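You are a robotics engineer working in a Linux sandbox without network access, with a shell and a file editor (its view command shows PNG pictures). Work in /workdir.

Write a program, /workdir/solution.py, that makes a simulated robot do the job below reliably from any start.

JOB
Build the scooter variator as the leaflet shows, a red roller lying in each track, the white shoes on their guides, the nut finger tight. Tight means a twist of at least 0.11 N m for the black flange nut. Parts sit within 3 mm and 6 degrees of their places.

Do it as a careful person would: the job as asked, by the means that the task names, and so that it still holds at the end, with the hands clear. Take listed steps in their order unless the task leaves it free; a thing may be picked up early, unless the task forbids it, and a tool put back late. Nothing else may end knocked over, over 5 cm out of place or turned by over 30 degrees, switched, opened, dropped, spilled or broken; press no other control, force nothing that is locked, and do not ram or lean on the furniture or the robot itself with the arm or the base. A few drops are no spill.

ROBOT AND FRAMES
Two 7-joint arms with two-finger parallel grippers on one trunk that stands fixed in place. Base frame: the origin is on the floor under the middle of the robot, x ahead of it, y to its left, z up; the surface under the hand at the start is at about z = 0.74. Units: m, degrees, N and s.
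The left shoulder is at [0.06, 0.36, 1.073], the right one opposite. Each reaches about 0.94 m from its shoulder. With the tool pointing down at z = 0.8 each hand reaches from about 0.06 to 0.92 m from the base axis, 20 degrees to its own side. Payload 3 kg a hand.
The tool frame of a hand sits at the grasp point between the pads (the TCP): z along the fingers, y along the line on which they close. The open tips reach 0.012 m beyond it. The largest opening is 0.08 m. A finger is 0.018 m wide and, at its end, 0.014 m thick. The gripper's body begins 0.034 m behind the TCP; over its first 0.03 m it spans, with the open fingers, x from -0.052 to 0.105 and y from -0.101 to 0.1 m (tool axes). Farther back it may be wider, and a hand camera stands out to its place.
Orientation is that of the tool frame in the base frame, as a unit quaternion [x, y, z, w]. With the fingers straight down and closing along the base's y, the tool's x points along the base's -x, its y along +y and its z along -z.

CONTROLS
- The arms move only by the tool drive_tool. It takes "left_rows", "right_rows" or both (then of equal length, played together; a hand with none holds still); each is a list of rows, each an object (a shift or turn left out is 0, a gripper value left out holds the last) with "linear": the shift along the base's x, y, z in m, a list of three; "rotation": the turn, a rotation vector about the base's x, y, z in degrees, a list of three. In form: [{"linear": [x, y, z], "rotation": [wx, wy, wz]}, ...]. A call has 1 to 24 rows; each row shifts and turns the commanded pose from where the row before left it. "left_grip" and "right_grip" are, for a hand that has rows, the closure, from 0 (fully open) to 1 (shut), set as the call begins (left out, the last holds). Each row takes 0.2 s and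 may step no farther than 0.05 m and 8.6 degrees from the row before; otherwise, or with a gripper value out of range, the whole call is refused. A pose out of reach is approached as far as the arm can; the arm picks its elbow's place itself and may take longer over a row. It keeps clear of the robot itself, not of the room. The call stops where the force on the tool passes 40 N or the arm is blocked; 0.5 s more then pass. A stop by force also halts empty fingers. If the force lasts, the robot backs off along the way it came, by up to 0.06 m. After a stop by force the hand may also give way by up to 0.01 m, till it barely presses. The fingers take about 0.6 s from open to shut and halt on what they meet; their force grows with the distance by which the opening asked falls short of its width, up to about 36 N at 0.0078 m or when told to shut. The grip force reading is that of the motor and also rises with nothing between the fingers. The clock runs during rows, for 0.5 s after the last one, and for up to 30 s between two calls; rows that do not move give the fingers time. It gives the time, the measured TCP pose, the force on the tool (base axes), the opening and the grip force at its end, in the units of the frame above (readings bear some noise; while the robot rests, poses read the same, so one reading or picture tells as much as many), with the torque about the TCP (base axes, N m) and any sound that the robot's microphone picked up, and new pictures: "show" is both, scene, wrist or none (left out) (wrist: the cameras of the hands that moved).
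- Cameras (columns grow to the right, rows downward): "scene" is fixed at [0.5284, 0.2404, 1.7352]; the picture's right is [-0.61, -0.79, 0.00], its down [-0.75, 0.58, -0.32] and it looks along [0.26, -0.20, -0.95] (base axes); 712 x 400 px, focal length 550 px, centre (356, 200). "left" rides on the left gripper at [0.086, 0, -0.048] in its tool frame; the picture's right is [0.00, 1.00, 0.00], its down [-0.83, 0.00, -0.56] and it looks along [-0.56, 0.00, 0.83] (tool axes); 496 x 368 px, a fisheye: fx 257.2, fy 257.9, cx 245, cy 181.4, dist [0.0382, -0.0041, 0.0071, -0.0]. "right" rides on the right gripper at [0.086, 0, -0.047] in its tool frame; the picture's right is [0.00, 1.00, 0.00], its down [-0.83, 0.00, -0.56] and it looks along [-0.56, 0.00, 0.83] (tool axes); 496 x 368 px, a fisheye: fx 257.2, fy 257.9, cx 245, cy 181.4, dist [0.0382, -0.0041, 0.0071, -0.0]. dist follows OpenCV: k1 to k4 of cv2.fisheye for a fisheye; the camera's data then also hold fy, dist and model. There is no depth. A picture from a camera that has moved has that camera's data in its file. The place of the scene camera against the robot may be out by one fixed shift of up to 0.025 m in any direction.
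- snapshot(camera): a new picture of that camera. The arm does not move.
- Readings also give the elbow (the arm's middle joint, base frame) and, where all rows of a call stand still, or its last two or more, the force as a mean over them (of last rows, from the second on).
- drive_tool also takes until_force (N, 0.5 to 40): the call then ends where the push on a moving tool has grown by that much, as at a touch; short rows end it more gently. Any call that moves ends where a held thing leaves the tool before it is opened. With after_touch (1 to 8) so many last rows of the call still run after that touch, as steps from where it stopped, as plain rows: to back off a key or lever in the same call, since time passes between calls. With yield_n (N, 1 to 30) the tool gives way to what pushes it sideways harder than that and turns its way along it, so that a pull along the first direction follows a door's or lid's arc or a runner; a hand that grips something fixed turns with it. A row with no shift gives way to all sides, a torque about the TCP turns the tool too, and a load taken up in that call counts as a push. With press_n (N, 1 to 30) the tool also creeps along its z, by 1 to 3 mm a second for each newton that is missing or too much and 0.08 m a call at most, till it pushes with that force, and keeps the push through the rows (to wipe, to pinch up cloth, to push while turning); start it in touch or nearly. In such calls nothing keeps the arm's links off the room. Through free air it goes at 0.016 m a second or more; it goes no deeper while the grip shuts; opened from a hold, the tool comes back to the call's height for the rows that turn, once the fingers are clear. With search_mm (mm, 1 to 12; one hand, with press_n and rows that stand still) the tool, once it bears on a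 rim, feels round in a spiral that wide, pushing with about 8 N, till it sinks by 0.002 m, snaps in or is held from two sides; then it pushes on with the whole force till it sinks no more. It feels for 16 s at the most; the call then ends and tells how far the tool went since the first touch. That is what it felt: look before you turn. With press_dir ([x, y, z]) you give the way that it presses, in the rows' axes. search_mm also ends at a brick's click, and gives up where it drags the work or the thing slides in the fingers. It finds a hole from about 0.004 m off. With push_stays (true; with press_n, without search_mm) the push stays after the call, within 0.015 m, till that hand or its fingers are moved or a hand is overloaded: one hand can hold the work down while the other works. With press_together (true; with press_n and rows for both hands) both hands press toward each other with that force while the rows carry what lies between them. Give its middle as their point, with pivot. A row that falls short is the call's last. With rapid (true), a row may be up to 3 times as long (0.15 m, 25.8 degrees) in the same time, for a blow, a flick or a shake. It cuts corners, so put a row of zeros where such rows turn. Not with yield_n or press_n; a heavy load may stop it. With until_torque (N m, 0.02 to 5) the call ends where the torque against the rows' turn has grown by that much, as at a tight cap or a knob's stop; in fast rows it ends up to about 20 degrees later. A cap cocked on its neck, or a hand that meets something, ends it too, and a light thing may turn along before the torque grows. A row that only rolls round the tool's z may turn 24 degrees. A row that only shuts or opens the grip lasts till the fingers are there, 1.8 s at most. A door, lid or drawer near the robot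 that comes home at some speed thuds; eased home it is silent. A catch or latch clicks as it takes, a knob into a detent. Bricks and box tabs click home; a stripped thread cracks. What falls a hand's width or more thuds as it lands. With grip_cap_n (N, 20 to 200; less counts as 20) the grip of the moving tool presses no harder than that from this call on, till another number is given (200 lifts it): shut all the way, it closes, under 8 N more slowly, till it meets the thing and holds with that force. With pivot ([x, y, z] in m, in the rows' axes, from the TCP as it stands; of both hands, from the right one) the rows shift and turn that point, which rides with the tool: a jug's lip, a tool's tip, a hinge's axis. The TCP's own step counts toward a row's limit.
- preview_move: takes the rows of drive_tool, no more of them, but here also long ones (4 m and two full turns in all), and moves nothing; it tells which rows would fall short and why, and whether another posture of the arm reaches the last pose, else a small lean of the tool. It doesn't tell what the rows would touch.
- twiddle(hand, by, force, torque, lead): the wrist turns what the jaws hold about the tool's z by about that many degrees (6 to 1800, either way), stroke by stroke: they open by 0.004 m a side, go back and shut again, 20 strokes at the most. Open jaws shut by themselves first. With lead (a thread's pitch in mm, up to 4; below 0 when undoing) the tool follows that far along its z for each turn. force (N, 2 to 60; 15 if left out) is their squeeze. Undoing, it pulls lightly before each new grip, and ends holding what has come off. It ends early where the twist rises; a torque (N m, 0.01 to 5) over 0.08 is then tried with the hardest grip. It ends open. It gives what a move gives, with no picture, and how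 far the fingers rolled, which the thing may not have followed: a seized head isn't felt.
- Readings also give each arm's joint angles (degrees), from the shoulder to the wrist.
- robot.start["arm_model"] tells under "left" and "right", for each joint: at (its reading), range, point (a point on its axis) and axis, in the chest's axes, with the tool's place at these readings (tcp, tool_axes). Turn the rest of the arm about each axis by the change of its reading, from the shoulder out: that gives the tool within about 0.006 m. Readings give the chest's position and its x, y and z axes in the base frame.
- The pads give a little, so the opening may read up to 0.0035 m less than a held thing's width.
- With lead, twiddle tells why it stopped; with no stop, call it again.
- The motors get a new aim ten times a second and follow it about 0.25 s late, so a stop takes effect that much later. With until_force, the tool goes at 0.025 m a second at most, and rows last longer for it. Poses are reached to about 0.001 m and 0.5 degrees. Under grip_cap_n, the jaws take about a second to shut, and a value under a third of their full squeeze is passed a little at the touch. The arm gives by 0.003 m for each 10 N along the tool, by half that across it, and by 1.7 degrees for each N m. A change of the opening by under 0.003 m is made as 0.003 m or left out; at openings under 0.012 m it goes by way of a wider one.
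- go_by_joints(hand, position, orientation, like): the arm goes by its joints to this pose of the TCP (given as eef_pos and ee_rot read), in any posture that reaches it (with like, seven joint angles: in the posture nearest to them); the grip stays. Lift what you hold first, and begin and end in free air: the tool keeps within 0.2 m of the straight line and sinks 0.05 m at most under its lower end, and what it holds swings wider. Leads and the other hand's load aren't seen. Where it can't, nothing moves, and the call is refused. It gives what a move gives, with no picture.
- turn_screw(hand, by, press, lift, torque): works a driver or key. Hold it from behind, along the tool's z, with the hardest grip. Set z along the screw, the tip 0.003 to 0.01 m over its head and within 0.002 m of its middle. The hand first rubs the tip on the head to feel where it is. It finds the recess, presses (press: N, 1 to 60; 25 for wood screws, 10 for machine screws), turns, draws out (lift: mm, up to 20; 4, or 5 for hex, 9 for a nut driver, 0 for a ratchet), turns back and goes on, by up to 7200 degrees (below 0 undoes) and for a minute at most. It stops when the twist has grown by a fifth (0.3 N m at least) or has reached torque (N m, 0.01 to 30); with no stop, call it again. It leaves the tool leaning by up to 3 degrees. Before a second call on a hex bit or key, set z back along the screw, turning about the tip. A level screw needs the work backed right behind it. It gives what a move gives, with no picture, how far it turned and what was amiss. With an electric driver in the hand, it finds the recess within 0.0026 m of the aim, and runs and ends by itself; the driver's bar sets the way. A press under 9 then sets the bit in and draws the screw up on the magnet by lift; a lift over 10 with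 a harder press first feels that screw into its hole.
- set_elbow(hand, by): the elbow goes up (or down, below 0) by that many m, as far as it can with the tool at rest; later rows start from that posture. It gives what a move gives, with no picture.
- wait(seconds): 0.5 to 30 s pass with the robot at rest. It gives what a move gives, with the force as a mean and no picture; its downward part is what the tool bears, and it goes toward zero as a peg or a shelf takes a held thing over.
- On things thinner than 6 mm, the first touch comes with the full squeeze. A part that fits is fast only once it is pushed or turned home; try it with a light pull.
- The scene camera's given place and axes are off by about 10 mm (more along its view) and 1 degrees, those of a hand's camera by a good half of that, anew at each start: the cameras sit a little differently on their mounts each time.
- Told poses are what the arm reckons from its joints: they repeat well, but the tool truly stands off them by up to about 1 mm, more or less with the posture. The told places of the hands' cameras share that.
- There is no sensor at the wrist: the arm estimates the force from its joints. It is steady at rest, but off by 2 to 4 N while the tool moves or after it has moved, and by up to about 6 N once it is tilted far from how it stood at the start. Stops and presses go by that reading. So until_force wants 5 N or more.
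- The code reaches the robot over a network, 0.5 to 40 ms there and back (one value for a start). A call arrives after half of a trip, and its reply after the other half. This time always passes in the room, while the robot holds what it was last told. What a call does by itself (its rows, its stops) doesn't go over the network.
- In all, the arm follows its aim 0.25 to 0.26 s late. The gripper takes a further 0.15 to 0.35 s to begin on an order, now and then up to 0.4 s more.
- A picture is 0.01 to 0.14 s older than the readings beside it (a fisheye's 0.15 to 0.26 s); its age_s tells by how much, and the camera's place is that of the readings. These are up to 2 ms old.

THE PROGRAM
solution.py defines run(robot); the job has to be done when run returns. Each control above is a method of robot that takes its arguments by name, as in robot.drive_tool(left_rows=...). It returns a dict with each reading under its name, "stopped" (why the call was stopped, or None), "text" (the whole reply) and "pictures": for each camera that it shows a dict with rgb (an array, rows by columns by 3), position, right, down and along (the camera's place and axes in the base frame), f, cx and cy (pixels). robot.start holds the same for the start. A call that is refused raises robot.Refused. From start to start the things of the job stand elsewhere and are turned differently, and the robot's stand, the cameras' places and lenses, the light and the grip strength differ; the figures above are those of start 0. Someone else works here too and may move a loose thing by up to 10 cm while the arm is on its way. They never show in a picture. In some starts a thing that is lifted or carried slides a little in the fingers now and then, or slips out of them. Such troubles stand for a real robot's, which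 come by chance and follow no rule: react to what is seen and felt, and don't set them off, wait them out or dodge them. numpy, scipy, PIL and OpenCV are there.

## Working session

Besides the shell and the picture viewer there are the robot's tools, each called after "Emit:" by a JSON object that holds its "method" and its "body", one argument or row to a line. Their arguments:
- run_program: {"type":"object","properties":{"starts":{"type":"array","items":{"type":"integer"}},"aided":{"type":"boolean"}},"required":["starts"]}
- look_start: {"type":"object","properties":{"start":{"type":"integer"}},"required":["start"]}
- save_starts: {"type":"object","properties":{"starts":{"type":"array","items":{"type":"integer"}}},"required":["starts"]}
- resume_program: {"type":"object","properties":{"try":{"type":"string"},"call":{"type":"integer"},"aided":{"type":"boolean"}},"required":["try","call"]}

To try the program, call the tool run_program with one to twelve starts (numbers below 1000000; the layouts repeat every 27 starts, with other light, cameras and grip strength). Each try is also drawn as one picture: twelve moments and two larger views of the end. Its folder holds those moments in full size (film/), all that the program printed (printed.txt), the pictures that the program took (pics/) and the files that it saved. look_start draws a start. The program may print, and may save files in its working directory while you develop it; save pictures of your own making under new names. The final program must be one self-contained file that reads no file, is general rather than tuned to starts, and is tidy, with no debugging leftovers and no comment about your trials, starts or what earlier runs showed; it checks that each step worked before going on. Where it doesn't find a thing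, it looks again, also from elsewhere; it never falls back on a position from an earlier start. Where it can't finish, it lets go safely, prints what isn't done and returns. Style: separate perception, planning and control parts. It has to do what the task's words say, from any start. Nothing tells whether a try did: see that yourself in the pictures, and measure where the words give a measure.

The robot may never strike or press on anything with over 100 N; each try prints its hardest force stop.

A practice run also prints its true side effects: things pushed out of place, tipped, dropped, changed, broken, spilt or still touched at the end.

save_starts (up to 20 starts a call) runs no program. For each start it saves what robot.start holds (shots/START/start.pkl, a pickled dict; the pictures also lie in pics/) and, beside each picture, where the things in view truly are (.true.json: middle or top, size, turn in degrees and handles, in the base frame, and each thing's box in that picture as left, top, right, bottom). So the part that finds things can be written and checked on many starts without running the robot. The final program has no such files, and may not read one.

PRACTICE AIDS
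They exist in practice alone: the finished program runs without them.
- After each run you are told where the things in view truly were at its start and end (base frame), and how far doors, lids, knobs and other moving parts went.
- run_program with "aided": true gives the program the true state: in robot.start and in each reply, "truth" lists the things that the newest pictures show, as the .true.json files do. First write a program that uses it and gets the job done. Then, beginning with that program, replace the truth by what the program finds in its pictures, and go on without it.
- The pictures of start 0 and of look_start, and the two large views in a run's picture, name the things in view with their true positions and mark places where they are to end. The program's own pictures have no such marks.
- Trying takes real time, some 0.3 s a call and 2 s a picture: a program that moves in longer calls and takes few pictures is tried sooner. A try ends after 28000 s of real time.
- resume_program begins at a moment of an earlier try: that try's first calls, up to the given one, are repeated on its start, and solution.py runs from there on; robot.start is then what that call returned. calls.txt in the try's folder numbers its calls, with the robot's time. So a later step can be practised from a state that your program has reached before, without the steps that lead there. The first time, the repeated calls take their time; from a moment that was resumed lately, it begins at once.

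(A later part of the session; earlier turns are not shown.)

```bash
cd /workdir; ls; wc -l src/*; cat build.py; cat src/z_debug.py
```

```text
__pycache__
build.py
cfg.txt
crop.py
dev.py
devlib.py
edge.py
fitfix.py
fitparts.py
geo.py
hook1.py
hook2.py
hook3.py
hook4.py
hook5.py
lg.py
mont.py
pics
runs
shots
show.py
solution.py
src
src_v1
src_v2
src_v3
src_v4
start0
t1.py
t10.py
t11.py
t12.py
t13.py
t14.py
t15.py
t16.py
t17.py
t18.py
t19.py
t2.py
t20.py
t3.py
t4.py
t5.py
t6.py
t7.py
t8.py
t9.py
tmp
   165 src/a_geometry.py
   218 src/b_models.py
   283 src/c_vision.py
   394 src/d_parts.py
   398 src/e_plan.py
   137 src/f_control.py
   369 src/g_task.py
    94 src/z_debug.py
  2058 total
import glob,sys
s=''.join(open(f).read() for f in sorted(glob.glob('/workdir/src/[a-g]_*.py')))
if len(sys.argv)>1:
    open('/workdir/cfg.txt','w').write(sys.argv[1]); s+=open('/workdir/src/z_debug.py').read()
compile(s,'solution.py','exec'); open('/workdir/solution.py','w').write(s); print(len(s.splitlines()),'lines')


# ---------------- practice wrapper (not part of the final program) ----------------
import pickle as _pk, os as _os, time as _time, traceback as _tb, sys as _sys
np.set_printoptions(precision=2, suppress=True, linewidth=200)
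_LOG = open('log.txt', 'w'); _N = [0, 0]
def _log(*a): print(*a, file=_LOG, flush=True)
def _f(v): return ' '.join('%.1f' % a for a in np.ravel(v))
def _rel(a, b):
    return _f(a[:3, 3] - b[:3, 3]) + ' / ' + _f(turn_vector(a[:3, :3] @ b[:3, :3].T))
class _Robot:
    def __init__(s, robot): s._r = robot; s.start = robot.start; s.Refused = robot.Refused
    def __getattr__(s, name):
        def call(**k):
            r = getattr(s._r, name)(**k); _N[0] += 1
            side = k.get('hand') or ('left' if 'left_rows' in k else 'right')
            opts = {a: b for a, b in k.items() if not a.endswith('rows') and a not in ('hand', 'press_dir')}
            if side + '_eef_pos' in r:
                _log('  #%d' % _N[0], side[0], name if name != 'drive_tool' else len(k[side + '_rows']), *['%s=%s' % (a[-9:], round(b, 2) if isinstance(b, float) else b) for a, b in opts.items()],
                     '|', _f(np.array(r[side + '_eef_pos']) * 1e3), 'F', _f(r[side + '_force']), 'w%.1f' % (r[side + '_gripper_width'] * 1e3), (r['stopped'] or '')[:90],
                     *[l for l in r['text'].split('\n') if l.split(':')[0] not in r and 'joints allow' not in l and l[:90] != (r['stopped'] or '')[:90] and not l.startswith('picture')][:3])
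            s.last = r
            return r
        return call
def _wrap(owner, name, before=None, after=None):
    old = getattr(owner, name) if not isinstance(owner, dict) else owner[name]
    def new(*a, **k):
        if before: before(*a, **k)
        r = old(*a, **k)
        if after: after(r, *a, **k)
        return r
    if isinstance(owner, dict): owner[name] = new
    else: setattr(owner, name, new)
_KN = {k.name: k for k in KINDS}
def _parts(job): return [(p.kind.name, p.pose, p.rest, p.score) for p in job.bench.parts]
_TN = {'pulley sleeve': SLEEVE, 'ramp plate': PLATE, 'red roller weight': ROLLER, 'white guide shoe': SHOE, 'black flange nut': NUT}
def _truth(hand, kind, near):
    ts = [t for t in (hand.reply.get('truth') or []) if _TN.get(t['name']) is kind]
    if not ts: return ''
    t = min(ts, key=lambda t: np.linalg.norm(np.array(t['centre']) * 1e3 - near))
    return 'true ' + _f(np.array(t['centre']) * 1e3 - near) + ' yaw %d' % t['yaw']
def _seats(job): return [(s.kind.name, s.yaw) for s in job.bench.seated] if job.bench else []
def _save_shot(shot, hand):
    _N[1] = _N[0]; job = _JOB[0]
    _pk.dump(dict(pic=hand.reply['pictures'][hand.side], hand=shot.hand, opening=shot.opening, mount=hand.mount, wood=hand.wood, truth=hand.reply.get('truth'),
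                  kind=hand.grasp and hand.grasp.kind.name, held=hand.held, fixture=job.bench and job.bench.fixture, base=job.bench and job.bench.base, parts=job.bench and _parts(job),
                  seated=_seats(job)), open('s%03d.pkl' % _N[0], 'wb'))
def _checkpoint(job, seat, tag='fit'):
    _log('===', tag, seat.kind.name, seat.yaw, 'call', _N[0], 'clock', job.robot.__dict__.get('last', {}).get('clock'))
    _pk.dump(dict(hands=[(h.told_mount, h.mount, h.wood) for h in (job.fitter, job.helper)], fixture=job.bench.fixture, base=job.bench.base, seen=job.bench.seen, wood=job.bench.wood,
                  racks=job.bench.racks, upset=[k.name for k in job.bench.upset], parts=_parts(job), seated=_seats(job), n=_N[0], busy=job.busy.side, tag=tag), open('cp%03d.pkl' % _N[0], 'wb'))
def _known(job): _log('known:', *['%s%s(%s)%.2f' % (p.kind.name[:3], p.rest or '', ','.join('%.0f' % v for v in p.middle), p.score) for p in job.bench.parts])
_wrap(Hand, 'look', after=_save_shot)
_wrap(Job, 'fit', before=_checkpoint)
_wrap(Job, 'recover', before=lambda job, seat: _checkpoint(job, seat, 'recover'))
_wrap(Job, 'survey', after=lambda r, job: _known(job))
_wrap(Job, 'pick', before=lambda job, hand, part, g: _log('pick', hand.side, part.kind.name, part.rest, _f(part.middle), 'w%d yaw %.0f tilt %d cant %d skew %d off %d stretch %.0f' % (g.width, hand.reach.yaw(g.pose), g.tilt, g.cant, g.skew, g.offset, hand.reach.stretch(g.pose))))
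_wrap(Job, 'put_down', before=lambda job, hand, f, p: _log('put', hand.side, p.kind.name, p.rest, _f(p.middle)))
_wrap(Job, 'fixture_in', after=lambda r, job, shot: _log(' fixture', _rel(r @ pose((0, 0, 50)), job.bench.fixture @ pose((0, 0, 50))), '%.2f' % (shot.match(job.bench.shape, r)[0] or 0)))
_wrap(Job, 'check', after=lambda r, job, seat, shots: _log(' check', seat.kind.name, seat.yaw, len(shots), r[1], '%.2f' % r[0].score, _rel(r[0].pose, job.bench.fixture @ seat.pose), _truth(job.busy, seat.kind, r[0].middle)))
_wrap(globals(), 'in_hand', after=lambda r, shot, kind, e, lifted: _log(' in hand' if lifted else ' gripped', _rel(r[0] @ pose(kind.middle), e @ pose(kind.middle)), '%.2f' % r[1], _truth(_JOB[0].busy, kind, apply(shot.hand @ r[0], kind.middle))))
_wrap(globals(), 'identify', after=lambda p, shots, *a: len(shots) > 1 and _log(' seen', *((p.kind.name, p.rest, _f(p.middle), '%.2f' % p.score, _truth(_JOB[0].busy, p.kind, p.middle)) if p else ('nothing',))))
_wrap(Job, 'inspect', after=lambda r, job, place, d: (_log('inspect', _f(place), d), _known(job)))
_print = print
def print(*a, **k):
    if not k: _log('!!!', *a); a = ('#%d' % _N[0],) + a
    _print(*a, **k)
_JOB = [None]
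def run(robot):
    robot = _Robot(robot); cfg = eval(open('/workdir/cfg.txt').read())
    cp = None
    if robot.start.get('clock', 0) > 0.5:
        cp = _pk.load(open('/workdir/' + cfg['cp'], 'rb')); _N[0] = cp['n']
        robot.start = dict(robot.start); robot.start['pictures'] = {s: robot._r.snapshot(camera=s)['pictures'][s] for s in ('left', 'right')}; _N[0] += 2
    job = _JOB[0] = Job(robot)
    if cp:
        for h, v in zip((job.fitter, job.helper), cp['hands']): h.told_mount, h.mount, h.wood = v
        job.bench = Bench(cp['fixture'], cp['base']); job.bench.seen, job.bench.wood = cp['seen'], cp['wood']
        job.bench.racks |= cp.get('racks', False); job.bench.upset = {_KN[k] for k in cp.get('upset', [])}
        job.bench.parts = [Part(_KN[n], *r) for n, *r in cp['parts']]
        job.planner = Planner(job.bench, job.fitter.reach, job.helper.reach)
        job.bench.seated = [s for seats in STEPS for s in seats if (s.kind.name, s.yaw) in cp['seated']]
        job.busy = job.fitter if cp['busy'] == 'left' else job.helper
    if 'attempts' in cfg: Job.ATTEMPTS = cfg['attempts']
    if 'hook' in cfg:
        exec(open('/workdir/' + cfg['hook']).read(), globals())
        try: hook(job)
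        except SystemExit: return
    t0 = _time.time()
    try:
        if cp and cp['tag'] == 'recover': job.recover([s for seats in STEPS for s in seats if s not in job.bench.seated][0])
        job.run()
    except Exception: _log(_tb.format_exc()); _print(_tb.format_exc()[-200:])
    _log('end; real time %.0f' % (_time.time() - t0))
```

```bash
cd /workdir; cat src/a_geometry.py src/b_models.py
```

```text
"""Builds the scooter variator: sleeve, six rollers, ramp plate, three guide shoes, flange nut.

The right hand brings far parts within reach of the left hand, which does the assembly.
Lengths are in mm, angles in degrees, forces in N; a pose is a 4 x 4 matrix.
"""
import copy
import functools
import itertools

import cv2
import numpy as np
from numpy.lib.stride_tricks import sliding_window_view
from scipy.spatial.transform import Rotation

# ======================================================================================
# Geometry
# ======================================================================================

UP = np.array([0.0, 0.0, 1.0])


def pose(position=(0, 0, 0), rotation=None):
    result = np.eye(4)
    result[:3, 3] = position
    if rotation is not None:
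        result[:3, :3] = rotation
    return result


def turn(vector):
    """Rotation matrix of a rotation vector."""
    return cv2.Rodrigues(np.radians(np.asarray(vector, float)))[0]


def turn_vector(rotation):
    return Rotation.from_matrix(rotation[:3, :3]).as_rotvec(degrees=True)


def spin(yaw):
    return turn([0, 0, yaw])


def heading(yaw):
    return spin(yaw)[:, 0]


def bearing(vector):
    vector = np.asarray(vector)
    return np.degrees(np.arctan2(vector[..., 1], vector[..., 0]))


def wrap(angle, period=360):
    return (angle + period / 2) % period - period / 2


def angle_between(a, b):
    return np.degrees(np.arctan2(np.linalg.norm(np.cross(a, b)), np.dot(a, b)))


def turn_onto(a, b):
    """The shortest rotation that takes direction a to direction b."""
    axis = np.cross(a, b)
    return turn(axis / (np.linalg.norm(axis) + 1e-12) * angle_between(a, b))


def invert(frame):
    return pose(-frame[:3, 3] @ frame[:3, :3], frame[:3, :3].T)


def apply(frame, points):
    """Points carried into a frame, or into each of a stack of frames."""
    origin = frame[:3, 3] if frame.ndim == 2 else frame[..., None, :3, 3]
    return np.asarray(points, float) @ np.swapaxes(frame[..., :3, :3], -1, -2) + origin


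def shifted(frame, offset):
    result = frame.copy()
    result[..., :3, 3] += offset
    return result


def nudged(frame, step):
    """The frame shifted by step[:3] and turned about its own origin by step[3:], in outer axes."""
    return pose(frame[:3, 3] + step[:3], turn(step[3:6]) @ frame[:3, :3])


def gap(a, b):
    """Level distance between two points."""
    return float(np.hypot(a[0] - b[0], a[1] - b[1]))


def lattice(xs, ys, zs):
    return np.array(list(itertools.product(xs, ys, zs)), float)


class Shape:
    """A rigid body: points along its edges, and the boxes and tubes that hide what lies behind.
    solids holds (corner points, colour class) for each of these, a wide ring in pieces."""

    def __init__(self, tint="grey"):
        self.tint = tint
        self.points = np.zeros((0, 3))
        self.tangents = np.zeros((0, 3))
        self.boxes, self.tubes, self.outlines, self.solids = [], [], [], []

    def add(self, points, tangents):
        self.points = np.vstack([self.points, points])
        self.tangents = np.vstack([self.tangents, tangents])

    def line(self, start, end, count, yaw=0):
        start, end = spin(yaw) @ start, spin(yaw) @ end
        along = (np.arange(count)[:, None] + 1) / (count + 1)
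        self.add(start + (end - start) * along, np.tile((end - start) / np.linalg.norm(end - start), (count, 1)))

    def loop(self, corners, z, count):
        for a, b in zip(corners, corners[1:] + corners[:1]):
            self.line((*a, z), (*b, z), count)

    def arc(self, radius, z, count, first=0, last=360):
        a = np.radians(first + (last - first) * (np.arange(count) + 0.5) / count)
        self.add(np.c_[radius * np.cos(a), radius * np.sin(a), np.full(count, z)],
                 np.c_[-np.sin(a), np.cos(a), np.zeros(count)])

    def box(self, a, b, yaw=0, tint=None):
        self.boxes.append((np.minimum(a, b), np.maximum(a, b), spin(yaw)))
        self.solids.append((lattice(*zip(a, b)) @ spin(yaw).T, tint or self.tint))

    def tube(self, inner, outer, bottom, top, outline=0):
        self.tubes.append((inner, outer, bottom, top))
        if outline:
            self.outlines.append((outer, np.linspace(bottom, top, outline + 2)[1:-1]))
        ring = np.array([lattice((inner, outer), [0], (bottom, top)) @ spin(yaw).T for yaw in range(0, 361, 15)])
        pieces = [ring[k:k + 2] for k in range(len(ring) - 1)] if inner > 20 else [ring]
        self.solids += [(piece.reshape(-1, 3), self.tint) for piece in pieces]

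    def edges(self, eye):
        """Edge points and their tangents, with the outlines of round sides as seen from eye."""
        points, tangents = [self.points], [self.tangents]
        for radius, heights in self.outlines:
            spread = np.degrees(np.arccos(min(1.0, radius / (gap(eye, (0, 0)) + 1e-9))))
            for side in (-1, 1):
                points.append(radius * heading(bearing(eye) + side * spread) + heights[:, None] * UP)
                tangents.append(np.tile(UP, (len(heights), 1)))
        return np.vstack(points), np.vstack(tangents)

    def hides(self, points, eye, skin=0.25):
        rays = eye - points + 1e-7
        rays /= np.linalg.norm(rays, axis=1, keepdims=True)
        hidden = np.zeros(len(points), bool)
        for low, high, axes in self.boxes:
            origin, ray = points @ axes, rays @ axes + 1e-12
            a, b = (low - origin) / ray, (high - origin) / ray
            hidden |= np.maximum(a, b).min(1) - np.maximum(np.minimum(a, b).max(1), 0) > skin
        level = (rays[:, :2] ** 2).sum(1)
        closest = -(points[:, :2] * rays[:, :2]).sum(1) / level
        for inner, outer, bottom, top in self.tubes:
            a, b = (bottom - points[:, 2]) / rays[:, 2], (top - points[:, 2]) / rays[:, 2]
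            enter, leave = np.maximum(np.minimum(a, b), 0), np.maximum(a, b)
            inside = []
            for radius in (outer - 0.02, inner):
                half = np.sqrt(np.maximum(closest ** 2 - ((points[:, :2] ** 2).sum(1) - radius ** 2) / level, 0))
                inside.append(np.maximum(np.minimum(closest + half, leave) - np.maximum(closest - half, enter), 0))
            hidden |= inside[0] - inside[1] > skin
        return hidden


# ======================================================================================
# Models of the fixture, the parts and the fingers
# ======================================================================================

TRACKS = (30, 90, 150, 210, 270, 330)
GUIDES = (0, 120, 240)
BASE_HALF, BASE_TOP, RACK_TOP = 69.9, 10.0, 8.0
WALL_TOP, RIM_TOP, PLATE_TOP, GUIDE_TOP, SHAFT_TOP = 41.7, 48.9, 57.0, 65.8, 82.0
FINGER_TIP = 12.0


def base_shape():
    shape = Shape()
    corners = [(BASE_HALF * a, BASE_HALF * b) for a, b in ((1, 1), (-1, 1), (-1, -1), (1, -1))]
    shape.loop(corners, BASE_TOP, 16)
    shape.loop(corners, 0.5, 16)
    shape.box((-BASE_HALF, -BASE_HALF, 0), (BASE_HALF, BASE_HALF, BASE_TOP))
    shape.tube(47.55, 51.45, 20, RIM_TOP)
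    shape.tube(0, 52, 15, 25)
    shape.arc(51.45, RIM_TOP, 70)
    shape.arc(47.55, RIM_TOP, 70)
    shape.tube(0, 7.5, 20, SHAFT_TOP - 3)
    return shape


def pulley_shape():
    shape = Shape()
    shape.tube(47.55, 51.45, 20, RIM_TOP)
    shape.arc(51.45, RIM_TOP, 70)
    shape.arc(47.55, RIM_TOP, 70)
    shape.tube(12.9, 16.9, 20, 45.1)
    shape.arc(16.9, 45.1, 30)
    shape.arc(12.9, 45.1, 30)
    shape.tube(0, 7.5, 43, 62, outline=4)
    shape.tube(0, 5.9, 62, SHAFT_TOP, outline=6)
    shape.arc(5.7, SHAFT_TOP, 12)
    for yaw, side in itertools.product(TRACKS, (-1, 1)):
        for y in (8.8, 10.6):
            shape.line((18, side * y, WALL_TOP), (46, side * y, WALL_TOP), 5, yaw)
        shape.box((15, side * 8.8, 20), (46, side * 10.6, WALL_TOP), yaw)
    for yaw in GUIDES:
        shape.box((40, -2, 20), (51, 2, GUIDE_TOP), yaw)
        for y in (-2, 2):
            shape.line((40, y, GUIDE_TOP), (51, y, GUIDE_TOP), 4, yaw)
            for x in (40, 51):
                shape.line((x, y, RIM_TOP), (x, y, GUIDE_TOP), 5, yaw)
    return shape


def fixture_shape(base_yaw):
    """Pulley and base as one, in the pulley's frame."""
    shape = pulley_shape()
    for yaw, z in itertools.product(base_yaw + np.arange(0, 360, 90), (0.5, BASE_TOP)):
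        shape.line((BASE_HALF, -BASE_HALF, z), (BASE_HALF, BASE_HALF, z), 16, yaw)
    shape.box((-BASE_HALF, -BASE_HALF, 0), (BASE_HALF, BASE_HALF, BASE_TOP), base_yaw, "blue")
    for yaw in base_yaw + np.arange(0, 360, 90):
        shape.box((50, 50, 0), (66, 66, BASE_TOP + 7), yaw)
    shape.tube(0, 52, 15, 25)
    return shape


def rack_shape():
    """A wooden strip, bolted down at both ends, with ridges between which the rollers lie."""
    shape = Shape("wood")
    shape.box((-88, -14, 0), (88, 14, RACK_TOP))
    for yaw in (0, 180):
        shape.line((-88, 14, RACK_TOP), (88, 14, RACK_TOP), 30, yaw)
        shape.line((88, -14, RACK_TOP), (88, 14, RACK_TOP), 12, yaw)
        shape.box((74, -6, 0), (86, 6, RACK_TOP + 5), yaw, "grey")
        for x in (9.5, 40.5, 59.5):
            shape.box((x - 1.5, -14, 0), (x + 1.5, 14, RACK_TOP + 3.5), yaw)
            for edge in (x - 1.5, x + 1.5):
                shape.line((edge, -14, RACK_TOP + 3.5), (edge, 14, RACK_TOP + 3.5), 4, yaw)
    return shape


def sleeve_shape():
    shape = Shape()
    shape.tube(7.9, 11.9, -20.6, 20.6, outline=6)
    for z in (-20.6, 20.6):
        shape.arc(11.9, z, 28)
        shape.arc(7.9, z, 24)
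    return shape


def roller_shape():
    shape = Shape("red")
    shape.tube(0, 8.95, -6.85, 6.85, outline=7)
    for z in (-6.85, 6.85):
        shape.arc(8.95, z, 24)
        shape.arc(5.5, z, 8)
    return shape


def plate_shape():
    shape = Shape("gold")
    for yaw in GUIDES:
        for z in (0, 3):
            shape.arc(46, z, 22, yaw + 9, yaw + 111)
            shape.line((34.1, -6.3, z), (34.1, 6.3, z), 5, yaw)
            for y in (-6.3, 6.3):
                shape.line((34.1, y, z), (45.5, y, z), 5, yaw)
        for y in (-1, 1):
            shape.box((30, 6.3 * y, 0), (44, 14 * y, 3), yaw)
        for k in range(7):
            shape.box((20, -6.3, 0), (45.5, 6.3, 3), yaw + 18 + 14 * k)
    shape.tube(7.8, 34.1, 0, 3)
    shape.tube(7.8, 11.9, 3, 15, outline=4)
    shape.arc(11.9, 15, 20)
    shape.arc(7.8, 15, 20)
    shape.arc(11.9, 3, 20)
    return shape


def shoe_shape():
    shape = Shape()
    shape.loop([(8, 9), (-8, 9), (-8, -9), (8, -9), (8, -2.4), (-0.6, -2.4), (-0.6, 2.4), (8, 2.4)], 17.8, 5)
    for y in (-1, 1):
        shape.box((-8, 2.4 * y, 6.7), (8, 9 * y, 17.8))
        shape.box((-5.5, 2.4 * y, 0), (8, 5.7 * y, 6.7))
        shape.line((8, 2.4 * y, 0), (8, 2.4 * y, 17.8), 6)
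        shape.line((-8, 9 * y, 6.7), (8, 9 * y, 6.7), 5)
        shape.line((-5.5, 5.7 * y, 0), (8, 5.7 * y, 0), 3)
        for x in (-8, 8):
            shape.line((x, 9 * y, 6.7), (x, 9 * y, 17.8), 4)
        for x in (-5.5, 8):
            shape.line((x, 5.7 * y, 0), (x, 5.7 * y, 6.7), 2)
    shape.line((-8, -9, 6.7), (-8, 9, 6.7), 5)
    shape.line((-5.5, -5.7, 0), (-5.5, 5.7, 0), 3)
    shape.box((-8, -9, 6.7), (-0.6, 9, 17.8))
    shape.box((-5.5, -5.7, 0), (-0.6, 5.7, 6.7))
    return shape


def nut_shape():
    """The corners of the hexagon lie on the x axis, so that two flats face along y."""
    shape = Shape()
    corners = [tuple(9.76 * heading(yaw)[:2]) for yaw in range(0, 360, 60)]
    shape.loop(corners, 12.9, 5)
    shape.loop(corners, 1.8, 3)
    for corner in corners:
        shape.line((*corner, 1.8), (*corner, 12.9), 3)
    for yaw in (0, 60, 120):
        shape.box((-4.88, -8.45, 1), (4.88, 8.45, 12.9), yaw)
    shape.tube(0, 11.9, 0, 1.8)
    shape.arc(6.2, 12.9, 20)
    shape.arc(11.9, 1.8, 20)
    shape.arc(11.9, 0, 24)
    shape.arc(6.2, 0, 16)
    return shape


def pad_shape(opening):
    """The edges of both finger pads that the hand's own camera sees, in the tool frame."""
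    shape = Shape()
    front, back, half = 10.2, -5.35, 8.5
    for side in (-1, 1):
        def corner(x, y, z):
            return x, side * (opening / 2 + y), z
        shape.line(corner(half, 1, front), corner(half, 9.4, front), 7)
        shape.line(corner(half, 9.4, front), corner(half, 9.5, back), 10)
        shape.line(corner(half, 8, back), corner(-half, 8, back), 6)
        shape.line(corner(-half, 1, back), corner(-half, 9, back), 6)
        shape.line(corner(half, 14.35, front), corner(half, 14.45, back), 6)
    return shape


def finger_shape(opening):
    """Boxes that enclose both fingers, in the tool frame."""
    shape = Shape("hand")
    for side in (-1, 1):
        for x, inner, outer, back, front in ((9.5, -0.4, 16, -6, 12.8), (10.5, 7, 24, -16, -5), (12, 12, 31, -45, -14)):
            shape.box((-x, side * (opening / 2 + inner), back), (x, side * (opening / 2 + outer), front))
    return shape


class Kind:
    """A kind of part.

    middle is the height of its middle in its own frame, radius its largest level radius,
    period its symmetry about its own z (0: round, and alike at both ends).
    rests lists how it can lie on a level top, the usual way first: (turn vector, height of its
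    origin, symmetry of the heading); basin is the lean from which it safely drops onto one of them.
    pinches lists how it can be held, the way for fitting first: (closing directions, width, height
    of the point between the pads)."""

    def __init__(self, name, shape, middle, radius, period, basin, rests, pinches):
        self.name, self.shape, self.tint = name, shape, shape.tint
        self.middle, self.radius, self.period, self.basin = middle * UP, radius, period, basin
        self.rests = [(pose((0, 0, height), turn(vector)), symmetry) for vector, height, symmetry in rests]
        self.pinches = pinches

    def equal(self, yaw, flipped=False):
        """The nearest turn, in the part's own frame, that leaves it looking the same."""
        step = self.period or 1
        return pose(rotation=spin(step * round(yaw / step)) @ turn((180 * (flipped and not self.period), 0, 0)))

    def quarter_turns(self, rest):
        """How often a part that lies this way has to be turned over to lie the usual way."""
        return round(angle_between(self.rests[rest][0][2, :3], self.rests[0][0][2, :3]) / 90)


BASE, PULLEY, RACK = base_shape(), pulley_shape(), rack_shape()
RADIAL, AXIAL = [heading(yaw) for yaw in range(0, 360, 10)], [UP, -UP]
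SLEEVE = Kind("sleeve", sleeve_shape(), 0, 12, 0, 8,
              [((0, 0, 0), 21, 0), ((0, 90, 0), 12, 180)], [(RADIAL, 24, 0), (AXIAL, 42, 0)])
ROLLER = Kind("roller", roller_shape(), 0, 11.5, 0, 18,
              [((90, 0, 0), 9, 180), ((0, 0, 0), 7, 0)], [(AXIAL, 14, 0), (RADIAL, 18, 0)])
PLATE = Kind("ramp plate", plate_shape(), 3, 46, 120, 12, [((0, 0, 0), 0, 120)], [(RADIAL, 24, 12.5)])
SHOE = Kind("shoe", shoe_shape(), 10, 12, 360, 8,
            [((0, 0, 0), 0, 360), ((180, 0, 0), 17.8, 360), ((0, 90, 0), 8, 360), ((0, -90, 0), 8, 360),
             ((90, 0, 0), 9, 360), ((-90, 0, 0), 9, 360)],
            [(RADIAL[9::18], 18, 11), (RADIAL[::18], 16, 11), (AXIAL, 18, 8.9)])
NUT = Kind("nut", nut_shape(), 6, 12, 60, 36,
           [((0, 0, 0), 0, 60), ((180, 0, 0), 12.9, 60), ((107.3, 0, 0), 11.9, 360)],
           [(RADIAL[3::6], 17, 11), (RADIAL, 24, 1), (AXIAL, 13, 6.5)])
KINDS = (SLEEVE, ROLLER, PLATE, SHOE, NUT)
```

```bash
cd /workdir; cat src/c_vision.py
```

```text
# ======================================================================================
# Perception: cameras and the fitting of shapes to pictures
# ======================================================================================

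FIXED = 0.01


class Picture:
    """One picture with its lens. 'told' is the camera pose that the robot reports."""

    def __init__(self, data):
        self.rgb = np.ascontiguousarray(data["rgb"])
        self.image = cv2.GaussianBlur(self.rgb.astype(np.float32), (0, 0), 0.6)
        self.focal = np.array([data["f"], data.get("fy", data["f"])], float)
        self.centre = np.array([data["cx"], data["cy"]], float)
        self.dist = np.array(data["dist"], float) if data.get("model") == "fisheye" else None
        axes = np.array([data["right"], data["down"], data["along"]], float).T
        self.told = pose(np.array(data["position"]) * 1000, Rotation.from_matrix(axes).as_matrix())
        self._field = None

    def _stretch(self, angle):
        return 1 + sum(k * angle ** (2 * i + 2) for i, k in enumerate(self.dist))

    def project(self, points):
        """Pixels of points given in the camera frame."""
        if self.dist is None:
            scale = 1 / np.maximum(points[..., 2], 1e-6)
        else:
            radius = np.hypot(points[..., 0], points[..., 1]) + 1e-9
            angle = np.arctan2(radius, points[..., 2])
            scale = angle * self._stretch(np.minimum(angle, 1.4)) / radius
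        return points[..., :2] * scale[..., None] * self.focal + self.centre

    def rays(self, pixels):
        """Directions, in the camera frame, of pixels."""
        flat = (np.asarray(pixels, float) - self.centre) / self.focal
        radius = np.linalg.norm(flat, axis=-1, keepdims=True) + 1e-9
        angle = np.arctan(radius)
        if self.dist is not None:
            for _ in range(8):
                angle = radius / self._stretch(angle)
        return np.concatenate([flat / radius * np.sin(angle), np.cos(angle)], -1)

    def inside(self, pixels, margin=5):
        return np.all((pixels > margin) & (pixels < np.array(self.rgb.shape[1::-1]) - 1 - margin), -1)

    def from_above(self, camera, centre, half, step):
        """The picture laid onto the level plane through centre, and each cell's place."""
        ticks = np.arange(-half, half + step, step)
        places = np.stack([*np.meshgrid(centre[0] + ticks, centre[1] + ticks, indexing="ij"),
                           np.full((len(ticks),) * 2, centre[2])], -1)
        pixels = self.project(apply(invert(camera), places)).astype(np.float32)
        return cv2.remap(self.image, pixels[..., 0], pixels[..., 1], cv2.INTER_LINEAR), places

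    def edge_field(self):
        """Per pixel, the edge direction as a doubled angle; length 1 on a clear edge, 0 off it."""
        if self._field is None:
            image = cv2.GaussianBlur(np.sqrt(self.image + 6) * 20, (0, 0), 0.6)
            gx, gy = (cv2.Sobel(image, cv2.CV_32F, *order, scale=1 / 8) for order in ((1, 0), (0, 1)))
            xx, yy, xy = (cv2.GaussianBlur(a.mean(-1), (0, 0), 0.6) for a in (gx * gx, gy * gy, gx * gy))
            floor = 4 + 2 * np.median(xx + yy)
            self._field = np.stack([xx - yy, 2 * xy], -1) / (xx + yy + floor)[..., None]
        return self._field

    def nearest_edges(self, pixels, normals, reach):
        """Offset along each normal to the likeliest edge within reach, and how far to trust it."""
        steps = np.arange(-reach - 1.5, reach + 1.51, 0.5)
        across = normals[:, ::-1] * [-1, 1]
        profile = 0
        for side in (-1, 0, 1):
            grid = ((pixels + side * across)[:, None] + steps[:, None] * normals[:, None]).astype(np.float32)
            profile += cv2.remap(self.image, grid[..., 0], grid[..., 1], cv2.INTER_CUBIC,
                                 borderMode=cv2.BORDER_REPLICATE) / 3
        slope = np.sqrt(((profile[:, 2:] - profile[:, :-2]) ** 2).mean(-1))
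        before, here, after, steps = slope[:, :-2], slope[:, 1:-1], slope[:, 2:], steps[2:-2]
        merit = ((here >= before) & (here > after)) * np.sqrt(here) * np.exp(-0.5 * (steps / (0.6 * reach)) ** 2)
        best = np.arange(len(pixels)), merit.argmax(1)
        bend = np.minimum(before[best] - 2 * here[best] + after[best], -1e-6)
        trust = (merit[best] > 0) * np.clip((here[best] - 2) / 6, 0, 1)
        return (trust > 0) * (steps[best[1]] + 0.25 * (before[best] - after[best]) / bend), trust


class Shot(Picture):
    """A hand camera's picture, with the hand's pose and opening, the camera's place on the hand
    and the colour in which it shows the bench."""

    def __init__(self, data, hand, opening, mount=None, wood=None):
        super().__init__(data)
        self.hand, self.opening, self.wood = hand, opening, wood
        self.mount = invert(hand) @ self.told if mount is None else mount
        self.blockers = [(finger_shape(opening), hand)]
        self._red = None

    @property
    def camera(self):
        return self.hand @ self.mount

    def among(self, bodies):
        """The same shot, known to have these posed shapes in view besides the fingers."""
        shot = copy.copy(self)
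        shot.blockers, shot._red = self.blockers[:1] + bodies, None
        return shot

    def for_kind(self, kind):
        """The shot as it shows this kind of part best: for a red one, blind to grey and to wood."""
        if kind.tint != "red":
            return self
        if self._red is None:
            self._red = copy.copy(self)
            self._red.image = np.clip(self.image @ np.float32([[1.6] * 3, [-3.0] * 3, [1.4] * 3]) + 70, 0, 400)
            self._red._field = None
        return self._red

    def pixels(self, points):
        return self.project(apply(invert(self.camera), points))

    def sharpness(self, point):
        """Pixels to the mm at a point."""
        return self.focal[0] / np.linalg.norm(point - self.camera[:3, 3])

    def on_plane(self, pixels, origin, normal=UP):
        eye, rays = self.camera[:3, 3], self.rays(pixels) @ self.camera[:3, :3].T
        return eye + rays * (((origin - eye) @ normal) / (rays @ normal))[..., None]

    def sees(self, points, own=None):
        """Which of these points lie in the picture with nothing known, but their own shape, in front of them."""
        clear = self.inside(self.pixels(points))
        for shape, frame in self.blockers:
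            if shape is not own:
                back = invert(frame)
                clear &= ~shape.hides(apply(back, points), apply(back, self.camera[:3, 3]))
        return clear

    def trace(self, shape, local):
        """The visible edge points of a shape posed in the camera frame, their pixels and normals."""
        eye = invert(local)[:3, 3]
        points, tangents = shape.edges(eye)
        keep = ~shape.hides(points, eye)
        if shape.boxes or shape.tubes:
            keep &= self.sees(apply(self.camera @ local, points), shape)
        points, tangents = points[keep], tangents[keep]
        pixels = self.project(apply(local, points))
        along = self.project(apply(local, points + tangents)) - pixels
        return points, pixels, along[:, ::-1] * [-1, 1] / (np.linalg.norm(along, axis=1, keepdims=True) + 1e-9)

    def match(self, shape, frame, span=0):
        """How well the shape's edges agree with the picture (0 to 1), at the best shift within
        span pixels, and that shift; None if too little of the shape is in view."""
        _, pixels, normals = self.trace(shape, invert(self.camera) @ frame)
        if len(pixels) < 0.2 * len(shape.points):
            return None, np.zeros(2)
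        field = cv2.copyMakeBorder(self.edge_field(), span, span, span, span, cv2.BORDER_CONSTANT)
        columns, rows = np.rint(np.clip(pixels, 0, np.array(self.rgb.shape[1::-1]) - 1)).astype(int).T
        windows = sliding_window_view(field, (2 * span + 1, 2 * span + 1), axis=(0, 1))[rows, columns]
        doubled = np.c_[normals[:, 0] ** 2 - normals[:, 1] ** 2, 2 * normals[:, 0] * normals[:, 1]]
        scores = np.tensordot(doubled.astype(np.float32), windows, 2) / len(pixels)
        row, column = np.unravel_index(scores.argmax(), scores.shape)
        return float(scores.max()), np.array([column - span, row - span], float)


def align(sights, sigma, reaches, start=None):
    """Least-squares fit of shapes to the edges in pictures.

    sights holds (shot, shape, place), where place(x) is the shape's pose in the camera frame.
    x is drawn toward 0 by its prior spread sigma; reaches are the search widths, in pixels."""
    sigma = np.asarray(sigma, float)
    u = np.zeros(len(sigma)) if start is None else start / sigma
    for reach in reaches:
        slopes, misses, trusts = [np.zeros((0, len(u)))], [np.zeros(0)], [np.zeros(0)]
        for shot, shape, place in sights:
            points, pixels, normals = shot.trace(shape, place(u * sigma))
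            if len(points) == 0:
                continue
            offsets, trust = shot.nearest_edges(pixels, normals, reach)
            moved = [shot.project(apply(place((u + step) * sigma), points)) for step in 1e-3 * np.eye(len(u))]
            slopes.append(((np.array(moved) - pixels) * normals).sum(-1).T * 1e3)
            misses.append(offsets)
            trusts.append(trust)
        slope, miss, trust = np.vstack(slopes), np.concatenate(misses), np.concatenate(trusts)
        step = np.zeros(len(u))
        for k in range(12):
            weight = trust / (1 + ((slope @ step - miss) / max(0.6, 0.5 * reach * 0.8 ** k)) ** 2) ** 2
            step = np.linalg.solve(slope.T @ (slope * weight[:, None]) + np.eye(len(u)), slope.T @ (weight * miss) - u)
        u = u + step
    return u * sigma


def refine(shots, shape, frame, axes, sigma, reaches=(3, 2, 1.5)):
    """The pose of a shape fitted to the shots; sigma is its freedom along and about the given axes."""
    local = invert(axes) @ frame
    sights = [(shot, shape, lambda x, view=invert(shot.camera) @ axes: view @ nudged(np.eye(4), x) @ local)
              for shot in shots]
    return axes @ nudged(np.eye(4), align(sights, sigma, reaches)) @ local


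def scan(shot, shape, frames, span, anchor=(0, 0, 0), normal=UP):
    """Each pose slid within its plane to where it suits the shot best: (score, pose), best first."""
    found = []
    for frame in frames:
        score, shift = shot.match(shape, frame, span)
        if score is not None:
            point = apply(frame, anchor)
            found.append((score, shifted(frame, shot.on_plane(shot.pixels(point) + shift, point, normal) - point)))
    return sorted(found, key=lambda item: -item[0])


# ======================================================================================
# Perception: the fixture and the calibration of the hand cameras
# ======================================================================================


def is_blue(image):
    red, green, blue = np.moveaxis(image, -1, 0)
    return (blue > 1.45 * red + 6) & (blue > 1.1 * green)


def find_base(picture, camera, centre, half):
    """Rough pose of the blue base, found as a square of its size; None if there is none."""
    step = 2.0
    image, places = picture.from_above(camera, centre + BASE_TOP * UP, half, step)
    count, labels, stats, _ = cv2.connectedComponentsWithStats(
        cv2.morphologyEx(is_blue(image).astype(np.uint8), cv2.MORPH_CLOSE, np.ones((3, 3))))
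    for label in sorted(range(1, count), key=lambda k: -stats[k, cv2.CC_STAT_AREA])[:4]:
        middle, sides, yaw = cv2.minAreaRect(places[labels == label][:, :2].astype(np.float32))
        if max(abs(side - 2 * BASE_HALF) for side in sides) < 22:
            return pose((*middle, centre[2]), spin(wrap(yaw, 90)))
    return None


def mount_from_pads(shots):
    """The camera's place on the hand, as far as the fingers in its pictures tell it."""
    pads = [pad_shape(shot.opening) for shot in shots]
    nominal, best = shots[0].mount, (-1.0, None)
    for depth in np.arange(-12, 12.1, 2):
        guess = nominal @ pose((0, 0, depth))
        tip = apply(invert(guess), (8, 0, 4))
        shifts, scores = [], []
        for shot, shape in zip(shots, pads):
            score, shift = shot.match(shape, shot.camera @ invert(guess), 40)
            scores.append(score)
            shifts.append(shift)
        if np.mean(scores) > best[0]:
            seen = shots[0].rays(shots[0].project(tip) + np.median(shifts, 0)) * np.linalg.norm(tip)
            best = np.mean(scores), guess @ pose(tip - seen)
    sights = [(shot, shape, lambda x: invert(nudged(best[1], x))) for shot, shape in zip(shots, pads)]
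    return nudged(best[1], align(sights, [4, 4, 4, 0.5, 0.5, 0.5], (4, 3, 2, 1.5)))


def calibrate(shots, fixture):
    """From shots of the bare fixture: the camera's place on the hand, the poses of the base and
    of the pulley, and how well they fit.

    Each shot may stand a little off the pose that the arm reports for it."""
    mount = mount_from_pads(shots)
    for shot in shots:
        shot.mount = mount
    seen = [found[0][1] for found in (scan(shot, BASE, [fixture], 25, (0, 0, 25)) for shot in shots) if found]
    fixture = pose(np.median([frame[:3, 3] for frame in seen], 0), fixture[:3, :3])
    sigma = [3, 3, 3, 1, 1, 1] + [4, 4, 3, 0.15, 0.15, 3] + [0.25, 0.25, 0.25, 0.06, 0.06, 0.06] * len(shots)

    def fit(frames, reaches, start=None):
        sights = [(shot, pad_shape(shot.opening), lambda x: invert(nudged(mount, x))) for shot in shots]
        for (k, shot), (shape, frame) in itertools.product(enumerate(shots), frames):
            sights.append((shot, shape, lambda x, k=k, hand=shot.hand, frame=frame:
                           invert(nudged(hand, x[12 + 6 * k:]) @ nudged(mount, x)) @ nudged(fixture, x[6:]) @ frame))
        return align(sights, sigma, reaches, start)

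    x = fit([(BASE, np.eye(4))], (7, 5, 3, 2))
    for shot in shots:
        shot.mount = nudged(mount, x)
    turns = [pose(rotation=spin(yaw)) for yaw in range(-60, 60, 2)]
    on_base = max(turns, key=lambda t: sum(shot.match(PULLEY, nudged(fixture, x[6:]) @ t, 1)[0] or 0 for shot in shots))
    pulley = nudged(fixture, x[6:]) @ on_base
    pulley = refine(shots, PULLEY, pulley, pulley, [FIXED] * 5 + [2])
    on_base = pose(rotation=spin(bearing((invert(nudged(fixture, x[6:])) @ pulley)[:3, 0])))
    x = fit([(BASE, np.eye(4)), (PULLEY, on_base)], (2, 1.5), x)
    mount, base = nudged(mount, x), nudged(fixture, x[6:])
    for shot in shots:
        shot.mount = mount
    score = np.mean([shot.match(PULLEY, base @ on_base, 2)[0] or 0 for shot in shots])
    return mount, base, base @ on_base, score
```

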